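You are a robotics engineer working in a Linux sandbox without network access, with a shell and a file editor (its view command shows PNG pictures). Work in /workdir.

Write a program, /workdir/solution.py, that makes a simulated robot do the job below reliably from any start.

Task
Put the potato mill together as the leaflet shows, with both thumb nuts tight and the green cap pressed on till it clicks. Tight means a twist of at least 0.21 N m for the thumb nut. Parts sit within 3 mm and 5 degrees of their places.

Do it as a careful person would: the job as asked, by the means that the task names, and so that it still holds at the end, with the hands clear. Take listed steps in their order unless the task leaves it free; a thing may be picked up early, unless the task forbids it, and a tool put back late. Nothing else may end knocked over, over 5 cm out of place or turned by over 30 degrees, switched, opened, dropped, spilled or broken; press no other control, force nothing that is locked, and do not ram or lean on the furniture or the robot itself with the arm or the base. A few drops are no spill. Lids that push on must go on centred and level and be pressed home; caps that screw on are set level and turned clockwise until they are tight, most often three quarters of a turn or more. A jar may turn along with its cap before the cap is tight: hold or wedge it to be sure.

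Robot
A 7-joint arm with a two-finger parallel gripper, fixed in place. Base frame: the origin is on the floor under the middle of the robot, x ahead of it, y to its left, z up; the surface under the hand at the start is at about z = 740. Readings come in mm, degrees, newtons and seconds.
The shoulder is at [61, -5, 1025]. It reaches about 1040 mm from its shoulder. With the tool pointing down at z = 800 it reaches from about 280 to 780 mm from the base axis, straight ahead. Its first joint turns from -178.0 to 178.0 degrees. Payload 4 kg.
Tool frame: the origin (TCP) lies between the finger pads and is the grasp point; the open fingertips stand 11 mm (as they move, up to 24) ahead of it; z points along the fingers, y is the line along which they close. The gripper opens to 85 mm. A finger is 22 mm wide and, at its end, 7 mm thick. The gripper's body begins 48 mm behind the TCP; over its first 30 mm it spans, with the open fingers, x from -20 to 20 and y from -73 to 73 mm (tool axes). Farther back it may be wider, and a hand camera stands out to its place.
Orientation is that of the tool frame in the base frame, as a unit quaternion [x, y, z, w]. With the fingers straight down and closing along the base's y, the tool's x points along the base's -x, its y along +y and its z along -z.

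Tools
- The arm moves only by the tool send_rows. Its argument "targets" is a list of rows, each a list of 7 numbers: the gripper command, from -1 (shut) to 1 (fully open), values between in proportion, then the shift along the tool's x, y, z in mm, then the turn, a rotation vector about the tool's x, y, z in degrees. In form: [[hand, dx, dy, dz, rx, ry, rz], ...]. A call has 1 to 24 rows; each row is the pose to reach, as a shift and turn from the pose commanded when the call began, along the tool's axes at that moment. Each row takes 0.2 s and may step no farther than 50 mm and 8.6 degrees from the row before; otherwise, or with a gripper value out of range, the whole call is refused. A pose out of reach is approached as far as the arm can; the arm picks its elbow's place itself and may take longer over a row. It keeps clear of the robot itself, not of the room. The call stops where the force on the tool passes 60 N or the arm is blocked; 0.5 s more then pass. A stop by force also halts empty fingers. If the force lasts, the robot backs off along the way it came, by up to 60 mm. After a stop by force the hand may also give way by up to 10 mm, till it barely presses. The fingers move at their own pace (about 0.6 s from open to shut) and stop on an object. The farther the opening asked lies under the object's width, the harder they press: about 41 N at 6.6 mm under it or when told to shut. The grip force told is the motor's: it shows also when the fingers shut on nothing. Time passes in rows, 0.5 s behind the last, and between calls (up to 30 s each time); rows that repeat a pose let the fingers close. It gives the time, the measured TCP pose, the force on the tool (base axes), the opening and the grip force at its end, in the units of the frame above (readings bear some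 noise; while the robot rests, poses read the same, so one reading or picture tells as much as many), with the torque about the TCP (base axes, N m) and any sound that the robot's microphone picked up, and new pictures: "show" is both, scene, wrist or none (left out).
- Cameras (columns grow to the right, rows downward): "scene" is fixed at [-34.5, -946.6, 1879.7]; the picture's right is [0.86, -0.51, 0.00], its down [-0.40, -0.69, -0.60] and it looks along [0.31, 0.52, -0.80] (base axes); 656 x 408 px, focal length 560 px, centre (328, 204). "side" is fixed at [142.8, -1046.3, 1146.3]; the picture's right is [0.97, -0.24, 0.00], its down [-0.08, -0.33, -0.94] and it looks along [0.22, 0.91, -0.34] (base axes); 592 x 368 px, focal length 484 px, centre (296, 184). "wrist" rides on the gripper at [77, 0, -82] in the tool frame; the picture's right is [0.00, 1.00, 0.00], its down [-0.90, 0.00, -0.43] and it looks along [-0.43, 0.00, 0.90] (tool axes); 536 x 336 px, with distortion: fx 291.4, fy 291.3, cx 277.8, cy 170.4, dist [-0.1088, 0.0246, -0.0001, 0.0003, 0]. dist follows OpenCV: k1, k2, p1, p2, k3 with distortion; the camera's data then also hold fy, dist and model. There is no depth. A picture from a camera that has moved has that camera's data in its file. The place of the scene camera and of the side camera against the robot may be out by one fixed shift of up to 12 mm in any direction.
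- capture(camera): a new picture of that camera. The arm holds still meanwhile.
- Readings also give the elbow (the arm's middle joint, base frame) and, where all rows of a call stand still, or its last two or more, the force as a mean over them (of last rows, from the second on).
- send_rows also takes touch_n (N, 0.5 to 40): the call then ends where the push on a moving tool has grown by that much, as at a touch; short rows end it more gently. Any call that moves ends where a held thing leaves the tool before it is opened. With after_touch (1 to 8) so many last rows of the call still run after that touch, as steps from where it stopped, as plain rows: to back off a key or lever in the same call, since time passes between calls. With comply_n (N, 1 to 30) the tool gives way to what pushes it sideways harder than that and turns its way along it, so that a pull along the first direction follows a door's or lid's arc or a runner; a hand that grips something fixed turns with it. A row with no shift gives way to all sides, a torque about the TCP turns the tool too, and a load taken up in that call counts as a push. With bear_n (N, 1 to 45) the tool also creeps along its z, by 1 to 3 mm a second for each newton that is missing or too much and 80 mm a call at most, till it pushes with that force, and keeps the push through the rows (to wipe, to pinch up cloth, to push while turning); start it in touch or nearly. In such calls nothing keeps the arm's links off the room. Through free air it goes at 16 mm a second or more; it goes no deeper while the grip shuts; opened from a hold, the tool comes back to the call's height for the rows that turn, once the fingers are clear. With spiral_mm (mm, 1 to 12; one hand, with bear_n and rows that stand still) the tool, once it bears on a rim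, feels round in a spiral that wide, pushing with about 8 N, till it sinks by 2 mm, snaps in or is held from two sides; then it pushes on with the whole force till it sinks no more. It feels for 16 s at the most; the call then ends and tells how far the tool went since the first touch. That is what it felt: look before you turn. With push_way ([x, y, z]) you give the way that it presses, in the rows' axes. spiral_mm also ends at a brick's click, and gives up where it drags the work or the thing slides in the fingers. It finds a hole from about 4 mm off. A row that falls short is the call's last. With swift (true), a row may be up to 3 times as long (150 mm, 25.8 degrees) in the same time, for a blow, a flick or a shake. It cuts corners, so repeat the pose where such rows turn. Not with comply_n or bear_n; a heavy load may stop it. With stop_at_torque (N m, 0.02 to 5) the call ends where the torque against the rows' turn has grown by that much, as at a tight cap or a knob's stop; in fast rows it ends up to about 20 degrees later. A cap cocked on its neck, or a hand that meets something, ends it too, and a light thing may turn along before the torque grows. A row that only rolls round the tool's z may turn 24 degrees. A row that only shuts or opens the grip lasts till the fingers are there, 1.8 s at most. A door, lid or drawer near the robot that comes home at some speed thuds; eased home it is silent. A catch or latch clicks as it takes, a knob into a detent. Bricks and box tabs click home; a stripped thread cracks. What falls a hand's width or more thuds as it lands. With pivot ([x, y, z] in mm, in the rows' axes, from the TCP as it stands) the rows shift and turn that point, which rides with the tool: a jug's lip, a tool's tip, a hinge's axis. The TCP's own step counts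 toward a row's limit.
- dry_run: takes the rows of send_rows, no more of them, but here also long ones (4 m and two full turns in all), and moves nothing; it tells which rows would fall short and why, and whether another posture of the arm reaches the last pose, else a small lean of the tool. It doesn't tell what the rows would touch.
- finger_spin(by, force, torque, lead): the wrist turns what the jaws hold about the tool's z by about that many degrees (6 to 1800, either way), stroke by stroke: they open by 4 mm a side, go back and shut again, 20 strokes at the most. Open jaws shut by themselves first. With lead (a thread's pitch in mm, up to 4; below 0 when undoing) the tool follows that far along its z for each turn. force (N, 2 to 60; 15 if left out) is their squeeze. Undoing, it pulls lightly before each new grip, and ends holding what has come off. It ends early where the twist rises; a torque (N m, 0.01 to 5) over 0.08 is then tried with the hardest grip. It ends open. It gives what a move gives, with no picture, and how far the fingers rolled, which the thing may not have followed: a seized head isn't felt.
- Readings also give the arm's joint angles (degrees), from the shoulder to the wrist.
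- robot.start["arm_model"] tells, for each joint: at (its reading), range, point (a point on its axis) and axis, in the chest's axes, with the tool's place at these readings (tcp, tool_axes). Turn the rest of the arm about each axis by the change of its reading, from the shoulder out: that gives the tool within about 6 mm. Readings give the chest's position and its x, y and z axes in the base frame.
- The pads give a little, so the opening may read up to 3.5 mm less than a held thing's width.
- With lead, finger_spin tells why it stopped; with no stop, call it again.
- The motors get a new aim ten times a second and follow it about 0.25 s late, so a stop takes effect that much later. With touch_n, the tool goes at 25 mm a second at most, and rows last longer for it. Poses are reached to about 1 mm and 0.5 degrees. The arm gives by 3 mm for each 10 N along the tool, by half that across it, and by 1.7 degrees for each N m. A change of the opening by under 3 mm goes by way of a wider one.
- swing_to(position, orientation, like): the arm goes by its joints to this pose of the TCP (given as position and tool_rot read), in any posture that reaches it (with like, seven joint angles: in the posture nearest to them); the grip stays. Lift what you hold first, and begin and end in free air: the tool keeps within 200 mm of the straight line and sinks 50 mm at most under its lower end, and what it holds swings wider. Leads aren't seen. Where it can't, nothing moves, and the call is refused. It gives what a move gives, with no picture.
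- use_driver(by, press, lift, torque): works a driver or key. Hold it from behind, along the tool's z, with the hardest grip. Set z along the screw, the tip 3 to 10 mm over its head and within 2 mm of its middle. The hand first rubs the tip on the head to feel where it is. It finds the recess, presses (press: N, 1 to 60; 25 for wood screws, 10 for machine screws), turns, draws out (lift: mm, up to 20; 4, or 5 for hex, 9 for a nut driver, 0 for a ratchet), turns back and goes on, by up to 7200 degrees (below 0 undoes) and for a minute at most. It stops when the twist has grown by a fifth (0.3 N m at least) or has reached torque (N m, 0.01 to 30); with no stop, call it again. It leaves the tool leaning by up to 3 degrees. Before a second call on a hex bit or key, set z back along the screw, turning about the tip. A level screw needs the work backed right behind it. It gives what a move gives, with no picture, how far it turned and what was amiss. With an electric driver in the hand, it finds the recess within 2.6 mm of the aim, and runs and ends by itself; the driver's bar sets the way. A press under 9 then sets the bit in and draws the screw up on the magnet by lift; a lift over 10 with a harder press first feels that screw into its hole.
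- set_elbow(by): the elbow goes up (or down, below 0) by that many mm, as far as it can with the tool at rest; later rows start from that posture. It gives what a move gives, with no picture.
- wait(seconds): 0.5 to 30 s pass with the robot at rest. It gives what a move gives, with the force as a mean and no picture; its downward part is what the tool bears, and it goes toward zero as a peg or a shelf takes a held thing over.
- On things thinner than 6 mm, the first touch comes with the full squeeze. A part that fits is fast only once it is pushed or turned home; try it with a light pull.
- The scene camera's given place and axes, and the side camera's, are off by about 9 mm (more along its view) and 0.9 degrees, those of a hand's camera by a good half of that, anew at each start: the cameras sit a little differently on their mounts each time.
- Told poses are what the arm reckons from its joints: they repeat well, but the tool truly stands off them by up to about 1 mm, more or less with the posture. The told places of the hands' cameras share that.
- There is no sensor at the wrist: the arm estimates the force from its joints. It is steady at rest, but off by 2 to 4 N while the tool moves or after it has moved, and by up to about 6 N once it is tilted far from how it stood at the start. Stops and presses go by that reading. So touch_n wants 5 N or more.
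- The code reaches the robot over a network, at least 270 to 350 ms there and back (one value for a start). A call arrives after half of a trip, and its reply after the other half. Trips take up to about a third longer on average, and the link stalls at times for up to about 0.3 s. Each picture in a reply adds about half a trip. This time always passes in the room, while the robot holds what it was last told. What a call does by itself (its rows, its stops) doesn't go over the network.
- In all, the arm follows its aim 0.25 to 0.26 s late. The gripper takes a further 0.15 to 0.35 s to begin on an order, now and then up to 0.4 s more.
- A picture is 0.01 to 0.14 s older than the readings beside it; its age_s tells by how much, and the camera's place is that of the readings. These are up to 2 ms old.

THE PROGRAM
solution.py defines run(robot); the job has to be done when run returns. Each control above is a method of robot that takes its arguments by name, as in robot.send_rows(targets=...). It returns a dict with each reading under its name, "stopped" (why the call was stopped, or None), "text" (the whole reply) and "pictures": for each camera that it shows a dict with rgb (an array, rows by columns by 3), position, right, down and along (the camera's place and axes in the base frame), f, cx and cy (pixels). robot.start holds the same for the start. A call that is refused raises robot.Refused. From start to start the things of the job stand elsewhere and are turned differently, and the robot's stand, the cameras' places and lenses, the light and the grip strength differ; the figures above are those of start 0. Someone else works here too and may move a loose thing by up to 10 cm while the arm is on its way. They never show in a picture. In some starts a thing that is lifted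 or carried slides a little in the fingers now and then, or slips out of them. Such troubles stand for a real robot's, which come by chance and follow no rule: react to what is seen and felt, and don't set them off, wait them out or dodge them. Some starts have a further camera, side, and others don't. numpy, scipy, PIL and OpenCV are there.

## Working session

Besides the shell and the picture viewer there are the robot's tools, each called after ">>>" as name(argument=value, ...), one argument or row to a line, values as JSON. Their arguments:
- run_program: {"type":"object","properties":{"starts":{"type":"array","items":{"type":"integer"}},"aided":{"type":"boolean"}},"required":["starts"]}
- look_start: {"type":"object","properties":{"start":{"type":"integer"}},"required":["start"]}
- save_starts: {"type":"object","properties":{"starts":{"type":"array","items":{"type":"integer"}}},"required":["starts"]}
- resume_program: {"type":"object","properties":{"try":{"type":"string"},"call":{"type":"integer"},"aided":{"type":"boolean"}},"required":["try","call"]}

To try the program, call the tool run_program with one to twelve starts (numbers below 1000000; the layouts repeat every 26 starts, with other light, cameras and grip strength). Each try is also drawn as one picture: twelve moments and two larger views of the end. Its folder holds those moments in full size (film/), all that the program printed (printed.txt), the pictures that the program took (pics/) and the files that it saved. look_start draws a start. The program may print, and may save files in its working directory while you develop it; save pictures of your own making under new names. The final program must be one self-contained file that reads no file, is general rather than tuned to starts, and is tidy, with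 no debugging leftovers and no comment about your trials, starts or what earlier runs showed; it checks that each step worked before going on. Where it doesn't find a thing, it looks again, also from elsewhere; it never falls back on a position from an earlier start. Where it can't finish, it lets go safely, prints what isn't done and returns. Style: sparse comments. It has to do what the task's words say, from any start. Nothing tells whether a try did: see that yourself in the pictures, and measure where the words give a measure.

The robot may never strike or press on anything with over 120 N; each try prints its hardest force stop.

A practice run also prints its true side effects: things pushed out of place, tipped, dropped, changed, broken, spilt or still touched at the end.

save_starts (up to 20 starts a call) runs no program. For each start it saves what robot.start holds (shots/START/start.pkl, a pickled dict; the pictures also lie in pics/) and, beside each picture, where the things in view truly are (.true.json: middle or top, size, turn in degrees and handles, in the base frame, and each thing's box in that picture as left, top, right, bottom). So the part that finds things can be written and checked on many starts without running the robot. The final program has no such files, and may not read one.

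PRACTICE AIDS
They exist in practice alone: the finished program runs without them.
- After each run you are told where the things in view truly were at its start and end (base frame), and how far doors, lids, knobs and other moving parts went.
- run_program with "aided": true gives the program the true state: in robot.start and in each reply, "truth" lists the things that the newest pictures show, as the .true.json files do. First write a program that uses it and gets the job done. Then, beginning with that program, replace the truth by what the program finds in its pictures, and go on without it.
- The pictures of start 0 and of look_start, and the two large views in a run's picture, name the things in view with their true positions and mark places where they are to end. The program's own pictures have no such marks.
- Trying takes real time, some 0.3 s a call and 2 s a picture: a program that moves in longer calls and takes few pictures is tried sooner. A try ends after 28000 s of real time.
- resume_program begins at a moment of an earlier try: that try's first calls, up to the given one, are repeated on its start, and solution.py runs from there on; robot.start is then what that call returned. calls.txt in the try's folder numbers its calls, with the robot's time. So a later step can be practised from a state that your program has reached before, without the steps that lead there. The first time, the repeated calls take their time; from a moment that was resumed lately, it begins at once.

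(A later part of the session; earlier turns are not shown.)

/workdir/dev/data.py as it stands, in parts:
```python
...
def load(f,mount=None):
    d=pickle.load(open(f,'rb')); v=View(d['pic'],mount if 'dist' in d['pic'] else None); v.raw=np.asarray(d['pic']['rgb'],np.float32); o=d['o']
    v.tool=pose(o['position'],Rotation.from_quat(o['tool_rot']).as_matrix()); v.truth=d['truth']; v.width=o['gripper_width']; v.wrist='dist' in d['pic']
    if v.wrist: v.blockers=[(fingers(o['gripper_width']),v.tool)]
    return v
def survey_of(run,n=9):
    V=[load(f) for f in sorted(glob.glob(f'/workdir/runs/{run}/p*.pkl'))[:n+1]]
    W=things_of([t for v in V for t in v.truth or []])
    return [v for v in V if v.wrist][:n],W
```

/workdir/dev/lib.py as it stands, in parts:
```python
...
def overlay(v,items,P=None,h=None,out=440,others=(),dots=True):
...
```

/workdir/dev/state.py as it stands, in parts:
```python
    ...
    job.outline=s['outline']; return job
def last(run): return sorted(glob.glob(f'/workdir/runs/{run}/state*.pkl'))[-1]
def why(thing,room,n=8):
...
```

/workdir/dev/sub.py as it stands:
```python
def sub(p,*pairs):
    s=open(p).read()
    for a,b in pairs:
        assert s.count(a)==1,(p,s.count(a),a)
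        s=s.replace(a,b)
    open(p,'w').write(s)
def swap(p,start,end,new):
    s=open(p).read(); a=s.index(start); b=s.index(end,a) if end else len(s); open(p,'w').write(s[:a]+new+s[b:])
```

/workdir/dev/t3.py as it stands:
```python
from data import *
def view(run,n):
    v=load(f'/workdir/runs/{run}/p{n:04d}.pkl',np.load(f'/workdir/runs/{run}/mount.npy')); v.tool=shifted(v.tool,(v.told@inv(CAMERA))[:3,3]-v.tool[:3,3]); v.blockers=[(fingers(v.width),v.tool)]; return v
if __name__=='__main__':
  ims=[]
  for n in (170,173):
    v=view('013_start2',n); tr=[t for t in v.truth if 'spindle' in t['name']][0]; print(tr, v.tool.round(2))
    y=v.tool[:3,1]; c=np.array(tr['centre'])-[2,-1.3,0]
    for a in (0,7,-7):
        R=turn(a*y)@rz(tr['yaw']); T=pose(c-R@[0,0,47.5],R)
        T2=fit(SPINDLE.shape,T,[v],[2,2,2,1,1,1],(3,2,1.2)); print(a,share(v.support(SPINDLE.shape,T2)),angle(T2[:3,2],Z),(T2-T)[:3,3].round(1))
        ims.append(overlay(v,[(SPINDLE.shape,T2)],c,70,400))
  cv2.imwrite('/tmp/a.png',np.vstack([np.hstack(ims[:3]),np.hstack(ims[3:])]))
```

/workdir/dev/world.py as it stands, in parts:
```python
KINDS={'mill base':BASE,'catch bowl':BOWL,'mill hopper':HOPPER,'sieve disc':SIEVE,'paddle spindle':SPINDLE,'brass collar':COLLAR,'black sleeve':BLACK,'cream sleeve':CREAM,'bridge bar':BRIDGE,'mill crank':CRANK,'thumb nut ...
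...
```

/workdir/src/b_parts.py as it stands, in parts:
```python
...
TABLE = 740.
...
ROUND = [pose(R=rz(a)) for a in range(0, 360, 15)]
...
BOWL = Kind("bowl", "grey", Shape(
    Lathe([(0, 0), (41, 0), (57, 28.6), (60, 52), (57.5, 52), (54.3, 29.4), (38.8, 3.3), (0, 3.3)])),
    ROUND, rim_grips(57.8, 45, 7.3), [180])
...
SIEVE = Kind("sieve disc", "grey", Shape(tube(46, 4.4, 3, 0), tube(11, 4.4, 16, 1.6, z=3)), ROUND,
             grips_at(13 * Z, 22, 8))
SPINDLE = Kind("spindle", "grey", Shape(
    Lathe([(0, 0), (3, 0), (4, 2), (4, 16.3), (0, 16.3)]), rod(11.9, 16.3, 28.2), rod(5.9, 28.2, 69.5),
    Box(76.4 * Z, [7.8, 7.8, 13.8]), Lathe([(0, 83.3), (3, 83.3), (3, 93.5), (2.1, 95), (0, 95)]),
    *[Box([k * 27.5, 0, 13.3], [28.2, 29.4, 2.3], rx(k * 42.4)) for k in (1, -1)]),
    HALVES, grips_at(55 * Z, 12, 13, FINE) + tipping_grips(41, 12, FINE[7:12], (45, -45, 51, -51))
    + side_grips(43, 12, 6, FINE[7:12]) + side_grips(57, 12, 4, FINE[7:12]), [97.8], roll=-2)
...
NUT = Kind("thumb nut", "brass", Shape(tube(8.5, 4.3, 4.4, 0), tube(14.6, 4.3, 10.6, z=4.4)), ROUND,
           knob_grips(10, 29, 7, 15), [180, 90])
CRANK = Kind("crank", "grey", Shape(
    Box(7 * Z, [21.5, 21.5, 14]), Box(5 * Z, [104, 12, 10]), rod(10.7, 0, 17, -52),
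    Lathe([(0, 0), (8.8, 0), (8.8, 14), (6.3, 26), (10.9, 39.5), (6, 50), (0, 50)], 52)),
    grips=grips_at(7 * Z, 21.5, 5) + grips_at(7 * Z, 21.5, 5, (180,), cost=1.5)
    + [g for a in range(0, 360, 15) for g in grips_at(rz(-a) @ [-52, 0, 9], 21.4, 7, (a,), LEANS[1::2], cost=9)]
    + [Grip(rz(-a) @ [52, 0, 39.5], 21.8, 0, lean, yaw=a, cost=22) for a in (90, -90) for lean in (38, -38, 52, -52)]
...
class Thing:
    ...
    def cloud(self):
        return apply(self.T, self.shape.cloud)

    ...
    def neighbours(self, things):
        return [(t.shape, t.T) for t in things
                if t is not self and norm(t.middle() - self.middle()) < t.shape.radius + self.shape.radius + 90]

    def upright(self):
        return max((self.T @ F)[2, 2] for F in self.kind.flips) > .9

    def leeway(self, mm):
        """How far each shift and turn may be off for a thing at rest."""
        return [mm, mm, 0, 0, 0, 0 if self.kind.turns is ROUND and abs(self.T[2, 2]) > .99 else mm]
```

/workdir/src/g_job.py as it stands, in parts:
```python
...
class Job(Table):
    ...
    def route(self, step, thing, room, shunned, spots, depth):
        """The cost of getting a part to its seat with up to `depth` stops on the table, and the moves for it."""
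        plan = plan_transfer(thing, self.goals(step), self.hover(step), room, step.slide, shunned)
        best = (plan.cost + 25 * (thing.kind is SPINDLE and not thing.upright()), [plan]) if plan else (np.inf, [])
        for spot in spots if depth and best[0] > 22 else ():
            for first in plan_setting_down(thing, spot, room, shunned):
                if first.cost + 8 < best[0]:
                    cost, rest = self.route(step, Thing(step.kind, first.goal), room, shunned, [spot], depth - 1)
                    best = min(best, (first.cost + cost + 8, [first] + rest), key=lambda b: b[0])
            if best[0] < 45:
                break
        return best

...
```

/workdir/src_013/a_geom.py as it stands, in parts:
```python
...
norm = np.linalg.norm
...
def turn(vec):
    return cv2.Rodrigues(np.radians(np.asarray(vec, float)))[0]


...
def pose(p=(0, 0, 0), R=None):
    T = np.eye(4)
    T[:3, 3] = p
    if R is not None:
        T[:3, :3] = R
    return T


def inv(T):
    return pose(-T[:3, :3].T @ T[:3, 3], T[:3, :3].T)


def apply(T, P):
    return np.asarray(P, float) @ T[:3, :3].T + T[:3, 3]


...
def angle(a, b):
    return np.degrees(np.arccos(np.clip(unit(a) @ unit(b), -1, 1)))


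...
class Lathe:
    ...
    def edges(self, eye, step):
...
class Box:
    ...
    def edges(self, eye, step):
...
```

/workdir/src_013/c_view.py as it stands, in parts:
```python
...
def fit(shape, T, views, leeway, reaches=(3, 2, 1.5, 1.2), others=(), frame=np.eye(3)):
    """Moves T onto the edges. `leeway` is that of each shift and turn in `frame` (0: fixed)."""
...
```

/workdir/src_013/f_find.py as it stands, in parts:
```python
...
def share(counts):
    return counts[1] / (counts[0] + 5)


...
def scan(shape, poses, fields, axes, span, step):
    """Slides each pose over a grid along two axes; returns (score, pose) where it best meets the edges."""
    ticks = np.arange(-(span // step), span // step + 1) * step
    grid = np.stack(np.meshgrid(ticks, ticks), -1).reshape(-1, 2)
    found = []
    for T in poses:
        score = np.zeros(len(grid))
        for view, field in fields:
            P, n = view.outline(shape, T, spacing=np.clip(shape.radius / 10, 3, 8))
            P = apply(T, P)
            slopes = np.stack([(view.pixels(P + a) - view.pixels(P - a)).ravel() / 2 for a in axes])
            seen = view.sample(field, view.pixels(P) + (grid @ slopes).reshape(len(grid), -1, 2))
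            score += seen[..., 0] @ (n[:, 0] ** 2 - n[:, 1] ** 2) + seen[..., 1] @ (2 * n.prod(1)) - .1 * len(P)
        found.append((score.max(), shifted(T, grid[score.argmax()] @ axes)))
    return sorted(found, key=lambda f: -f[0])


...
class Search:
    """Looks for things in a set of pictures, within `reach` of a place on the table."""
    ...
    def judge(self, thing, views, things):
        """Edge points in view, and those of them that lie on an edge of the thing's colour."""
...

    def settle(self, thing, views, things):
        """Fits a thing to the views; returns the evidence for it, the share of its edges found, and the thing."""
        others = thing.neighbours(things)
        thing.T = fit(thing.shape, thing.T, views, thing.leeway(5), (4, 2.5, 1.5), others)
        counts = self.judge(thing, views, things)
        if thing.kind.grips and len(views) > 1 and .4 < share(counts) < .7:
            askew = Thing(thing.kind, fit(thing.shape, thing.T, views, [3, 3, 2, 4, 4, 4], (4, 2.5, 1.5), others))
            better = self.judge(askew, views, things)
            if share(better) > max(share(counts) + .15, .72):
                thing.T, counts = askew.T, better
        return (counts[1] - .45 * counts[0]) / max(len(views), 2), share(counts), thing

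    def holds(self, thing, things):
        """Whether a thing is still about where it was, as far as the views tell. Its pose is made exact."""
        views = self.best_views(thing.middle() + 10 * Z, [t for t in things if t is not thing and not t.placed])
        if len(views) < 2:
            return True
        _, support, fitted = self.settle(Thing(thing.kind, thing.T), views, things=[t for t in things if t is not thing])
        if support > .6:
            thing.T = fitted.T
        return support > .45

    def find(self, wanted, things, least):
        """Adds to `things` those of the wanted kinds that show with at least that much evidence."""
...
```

```bash
cd /workdir && python - <<'E'
import sys; sys.path.insert(0,'dev')
from sub import *
sub('src/g_job.py',('25 * (thing.kind is SPINDLE and not thing.upright())','25 * (thing.kind in (SPINDLE, CRANK) and not thing.upright())'))
sub('src/f_find.py',
('''    """Slides each pose over a grid along two axes; returns (score, pose) where it best meets the edges."""''','''    """Slides each pose over a grid along the axes; returns (score, pose) where it best meets the edges."""'''),
('''    grid = np.stack(np.meshgrid(ticks, ticks), -1).reshape(-1, 2)''','''    grid = np.array(list(itertools.product(ticks, repeat=len(axes))))'''))
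swap('src/f_find.py','    def settle(self','    def holds(self','''    def askew(self, guess, things):
        """Like `candidate`, for a part near a guess that may have come to rest against other things."""
        kind, T, middle = guess.kind, guess.T, pose(guess.shape.middle)
        fine = np.clip(kind.shape.radius / 25, 1.3, 2.5)
        for most, swing, step in ((3.2, 13, 1.8 * fine), (1.5, 10, 1.4 * fine), (1.5, 5, fine)):
            fields = self.fields(kind, (T @ middle)[:3, 3], .7 * step, things)
            if len(fields) < 2:
                return -np.inf, 0, guess
            turns = [v for v in itertools.product(range(-3, 4), range(-3, 4), [0] if kind.turns is ROUND else [-1, 0, 1])
                     if norm(v[:2]) < most]
            poses = [T @ middle @ pose(R=turn(swing * np.array(v))) @ inv(middle) for v in turns]
            T = scan(kind.shape, poses, fields, np.eye(3), 5 * step, step)[0][1]
        evidence, support, thing = self.settle(Thing(kind, T), [f[0] for f in fields], things, [3, 3, 3, 4, 4, 4])
        return .85 * evidence if thing.cloud()[:, 2].min() > TABLE - 4 else -np.inf, support - .06, thing

    def settle(self, thing, views, things, leeway=None):
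        """Fits a thing to the views; returns the evidence for it, the share of its edges found, and the thing."""
        others = thing.neighbours(things)
        thing.T = fit(thing.shape, thing.T, views, leeway or thing.leeway(5), (4, 2.5, 1.5), others)
        counts = self.judge(thing, views, things)
        if thing.kind.grips and len(views) > 1 and .4 < share(counts) < .7:
            slanted = Thing(thing.kind, fit(thing.shape, thing.T, views, [3, 3, 2, 4, 4, 4], (4, 2.5, 1.5), others))
            better = self.judge(slanted, views, things)
            if share(better) > max(share(counts) + .15, .72):
                thing.T, counts = slanted.T, better
        return (counts[1] - .45 * counts[0]) / max(len(views), 2), share(counts), thing

''')
E
cd dev; cat > t6.py <<'E'
from t3 import *
import time,re
def state(run,n):
    f=[f for f in sorted(glob.glob(f'/workdir/runs/{run}/state*.pkl')) if int(f[-8:-4])<=n][-1]; s=pickle.load(open(f,'rb')); K={k.name:k for k in KINDS.values()}; out=[]
    for nm,T,pl in s['things']: out.append(Thing(K[nm],T)); out[-1].placed=pl
    return out
def case(run,n,kind,k=3):
    N=[int(f[-8:-4]) for f in sorted(glob.glob(f'/workdir/runs/{run}/p*.pkl')) if int(f[-8:-4])>=n][:k]; V=[view(run,i) for i in N]
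    tr=[t for v in V for t in v.truth if KINDS.get(t['name']) is kind]; things=[t for t in state(run,n) if t.kind is not kind]
    return V,tr,things
def err(t,tr):
    m=apply(t.T,t.kind.height/2*Z) if t.kind is not CRANK else t.middle(); c=min(tr,key=lambda c:norm(c['centre']-m)); return (c['centre']-m).round(0).tolist(),c['tilt'],round(angle(t.T[:3,2],Z))
CASES=[('013_start15',82,BOWL),('013_start8',128,SIEVE),('013_start8',128,SPINDLE),('013_start8',195,SIEVE),('013_start8',195,SPINDLE),('013_start7',325,NUT),('013_start4',400,SPINDLE)]
if __name__=='__main__':
  for run,n,kind in CASES:
    V,tr,things=case(run,n,kind)
    if not tr: print(run,'unseen'); continue
    S=Search(V,np.array(tr[0]['centre'])+[20,20,0],260); t0=time.time(); S.find([kind],list(things),7); t1=time.time()
    print(run,n,kind.name,tr[0]['centre'],round(t1-t0,1))
    for e,s,t in sorted(S.found,key=lambda f:-f[0])[:5]:
        t0=time.time(); a=S.askew(t,things); print('  ',round(e,1),round(s,2),err(t,tr),'->',round(a[0],1),round(a[1],2),err(a[2],tr),round(time.time()-t0,1))
E
export OMP_NUM_THREADS=1 OPENBLAS_NUM_THREADS=1; python t6.py
```

```text
013_start15 82 bowl [91.0, 498.0, 777.0] 0.7
   9.2 0.58 ([236.0, -49.0, 11.0], 17, 180) -> -inf 0 ([236.0, -49.0, 11.0], 17, 180) 0.0
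   0.8 0.45 ([5.0, -1.0, 11.0], 17, 0) -> 56.3 0.74 ([0.0, -2.0, 1.0], 17, 17) 0.3
   -0.8 0.43 ([-159.0, -242.0, 11.0], 17, 0) -> -inf 0 ([-159.0, -242.0, 11.0], 17, 0) 0.2
   -1.7 0.42 ([-61.0, -241.0, 11.0], 17, 0) -> -inf 0 ([-61.0, -241.0, 11.0], 17, 0) 0.2
   -34.2 0.12 ([-331.0, -79.0, 11.0], 17, 180) -> -inf 0.15 ([-318.0, -81.0, 13.0], 17, 134) 0.3
013_start8 128 sieve disc [207.0, 430.0, 764.0] 0.3
   -6.8 0.36 ([-45.0, -56.0, 14.0], 19, 0) -> -inf 0.42 ([-46.0, -79.0, 24.0], 19, 51) 0.3
   -9.9 0.22 ([103.0, -53.0, 14.0], 19, 0) -> -inf 0.2 ([104.0, -54.0, 10.0], 19, 56) 0.3
   -10.1 0.31 ([-193.0, -92.0, 14.0], 19, 0) -> -inf 0.32 ([-189.0, -92.0, 21.0], 19, 19) 0.3
   -20.3 0.15 ([105.0, -59.0, -3.0], 19, 0) -> -inf 0.2 ([107.0, -56.0, 1.0], 19, 55) 0.3
   -30.1 0.14 ([-245.0, 101.0, 14.0], 19, 0) -> -inf 0 ([-245.0, 101.0, 14.0], 19, 0) 0.2
013_start8 128 spindle [255.0, 373.0, 750.0] 13.7
   23.9 0.63 ([-8.0, -99.0, 1.0], 94, 98) -> -inf 0.43 ([-8.0, -95.0, -0.0], 94, 132) 1.5
   -0.4 0.44 ([2.0, -303.0, 1.0], 94, 98) -> -inf 0.3 ([-13.0, -302.0, 16.0], 94, 74) 1.8
   -6.7 0.27 ([-241.0, 26.0, 1.0], 94, 98) -> -2.1 0.34 ([-218.0, 12.0, -15.0], 94, 67) 1.1
   -8.0 0.21 ([110.0, -115.0, -55.0], 94, 0) -> -inf 0 ([110.0, -115.0, -55.0], 94, 0) 0.0
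   -10.2 0.26 ([153.0, -76.0, 1.0], 94, 98) -> -inf 0.36 ([153.0, -65.0, 31.0], 94, 116) 1.2
013_start8 195 sieve disc [211.0, 431.0, 757.0] 0.5
   19.2 0.62 ([4.0, -4.0, 8.0], 9, 0) -> 46.7 0.81 ([2.0, -1.0, 1.0], 9, 9) 0.4
   7.4 0.61 ([-68.0, -227.0, -10.0], 9, 0) -> -0.3 0.36 ([-49.0, -200.0, -31.0], 9, 15) 0.3
   1.5 0.46 ([-48.0, 194.0, 8.0], 9, 0) -> -inf 0 ([-48.0, 194.0, 8.0], 9, 0) 0.1
   -9.5 0.12 ([-22.0, -204.0, 8.0], 9, 0) -> -inf 0 ([-22.0, -204.0, 8.0], 9, 0) 0.0
   -11.2 0.15 ([107.0, 123.0, 8.0], 9, 0) -> -inf 0 ([107.0, 123.0, 8.0], 9, 0) 0.0
013_start8 195 spindle [260.0, 392.0, 774.0] 20.6
   22.2 0.55 ([9.0, -30.0, -26.0], 49, 0) -> -inf 0.43 ([-6.0, -19.0, -8.0], 49, 21) 2.0
   18.9 0.54 ([6.0, -30.0, -14.0], 49, 0) -> -inf 0.49 ([-2.0, -5.0, 9.0], 49, 40) 2.0
   14.7 0.54 ([-151.0, -69.0, -14.0], 49, 0) -> -inf 0.27 ([-157.0, -99.0, 2.0], 49, 21) 1.8
   12.8 0.51 ([3.0, -31.0, -14.0], 49, 0) -> -inf 0.49 ([-2.0, -2.0, 8.0], 49, 39) 2.1
   12.4 0.58 ([15.0, 119.0, -14.0], 49, 0) -> -inf 0 ([15.0, 119.0, -14.0], 49, 0) 0.0
013_start7 325 thumb nut [919.0, 124.0, 747.0] 0.2
   7.3 0.78 ([-8.0, 3.0, -0.0], 0, 180) -> -inf 0 ([-8.0, 3.0, -0.0], 0, 180) 0.0
   0.0 0.0 ([51.0, -234.0, -0.0], 0, 0) -> -inf 0 ([51.0, -234.0, -0.0], 0, 0) 0.1
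013_start4 400 spindle [441.0, 325.0, 870.0] 5.7
   0.6 0.44 ([-72.0, 108.0, 103.0], 54, 98) -> -inf 0 ([-72.0, 108.0, 103.0], 54, 98) 0.0
   0.4 0.43 ([127.0, -58.0, 82.0], 54, 0) -> -inf 0 ([127.0, -58.0, 82.0], 54, 0) 0.0
   -0.9 0.35 ([135.0, 64.0, 121.0], 54, 98) -> -inf 0 ([135.0, 64.0, 121.0], 54, 98) 0.0
   -0.9 0.0 ([72.0, -63.0, 103.0], 54, 98) -> -inf 0 ([72.0, -63.0, 103.0], 54, 98) 0.0
   -1.2 0.38 ([131.0, 220.0, 82.0], 54, 0) -> -inf 0 ([131.0, 220.0, 82.0], 54, 0) 0.0
```

```bash
cd /workdir/dev; cat > t7.py <<'E'
from t6 import *
ims=[]
for run,n in (('013_start8',128),('013_start4',400),('013_start7',325)):
    V,tr,things=case(run,n,SIEVE); ims.append(np.hstack([overlay(v,[],out=500) for v in V]))
cv2.imwrite('/tmp/a.png',np.vstack(ims))
E
export OMP_NUM_THREADS=1 OPENBLAS_NUM_THREADS=1; python t7.py
```

```text
(no output)
```

View /tmp/a.png

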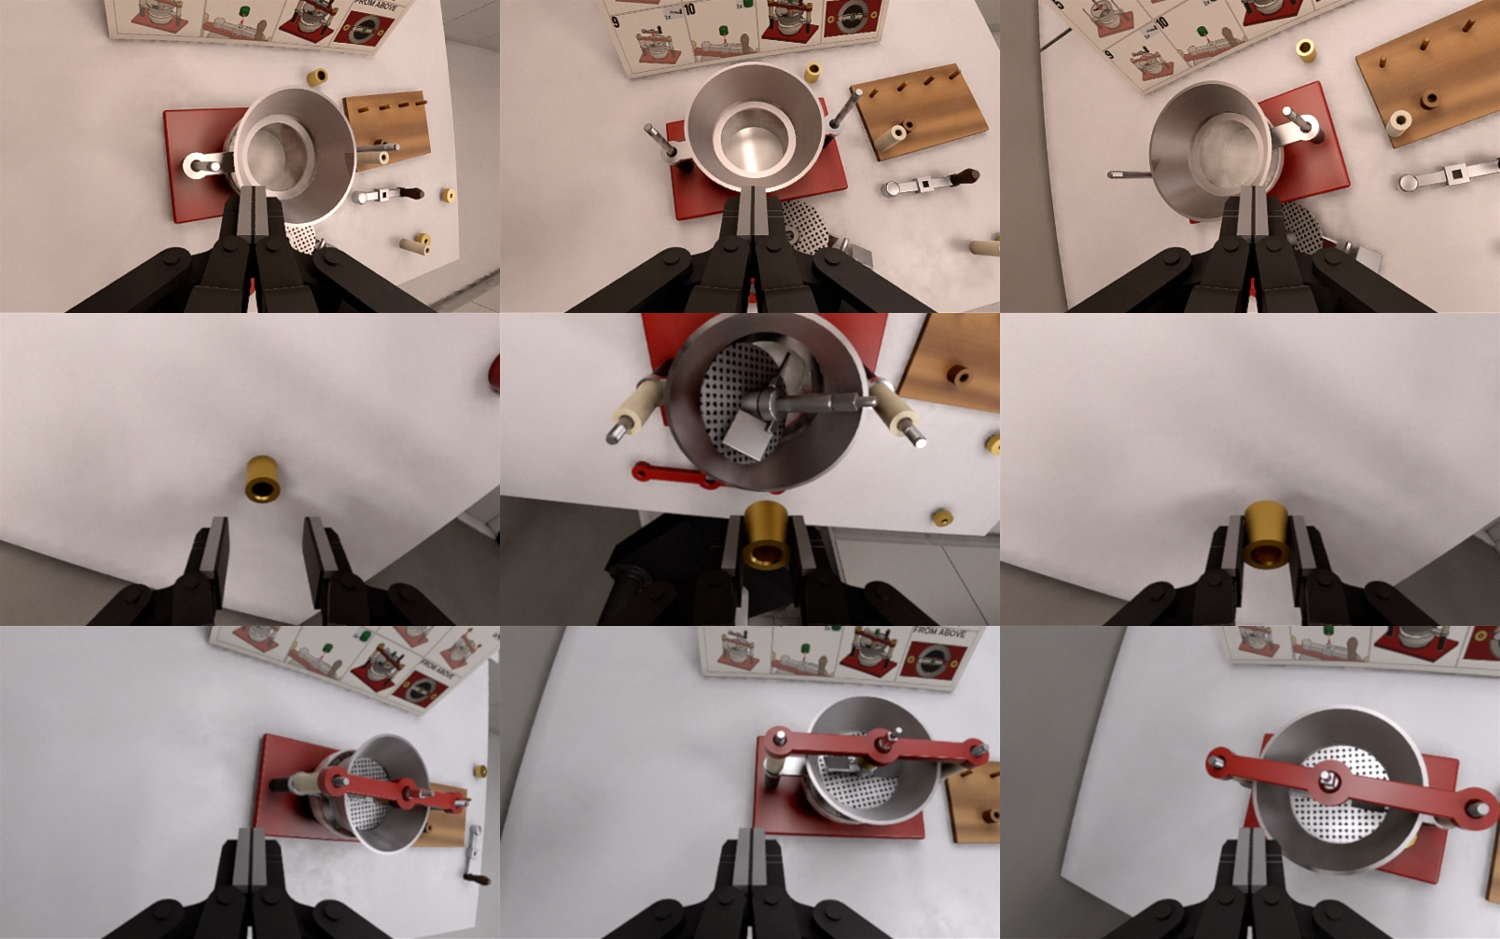

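```bash
cd /workdir && wc -l src/*.py dev/*.py && cat build.sh
```

```text
   216 src/a_geom.py
   203 src/b_parts.py
   133 src/c_view.py
   246 src/d_plan.py
   102 src/e_arm.py
   194 src/f_find.py
   523 src/g_job.py
    26 dev/base0.py
    13 dev/cam0.py
    11 dev/data.py
    53 dev/exp1.py
    22 dev/findtest.py
    25 dev/handtest.py
    30 dev/hook.py
    12 dev/inhand.py
    24 dev/lay.py
    20 dev/lib.py
    30 dev/meas1.py
    80 dev/meas2.py
    11 dev/meas3.py
    50 dev/meas4.py
    51 dev/meas5.py
    16 dev/mont.py
    20 dev/plan_map.py
    25 dev/plantest.py
    14 dev/prep.py
    52 dev/run_aided.py
    53 dev/run_dev.py
    14 dev/run_survey.py
    17 dev/s2.py
     8 dev/show.py
    17 dev/state.py
     8 dev/sub.py
    12 dev/survey.py
    12 dev/t1.py
    12 dev/t2.py
    13 dev/t3.py
    12 dev/t4.py
    16 dev/t5.py
    21 dev/t6.py
     5 dev/t7.py
     5 dev/trace.py
    13 dev/world.py
  2440 total
#!/bin/bash
# build.sh [extra dev files...] -> solution.py
cd /workdir; cat src/*.py "$@" > solution.py; python -m py_compile solution.py && wc -l solution.py
```

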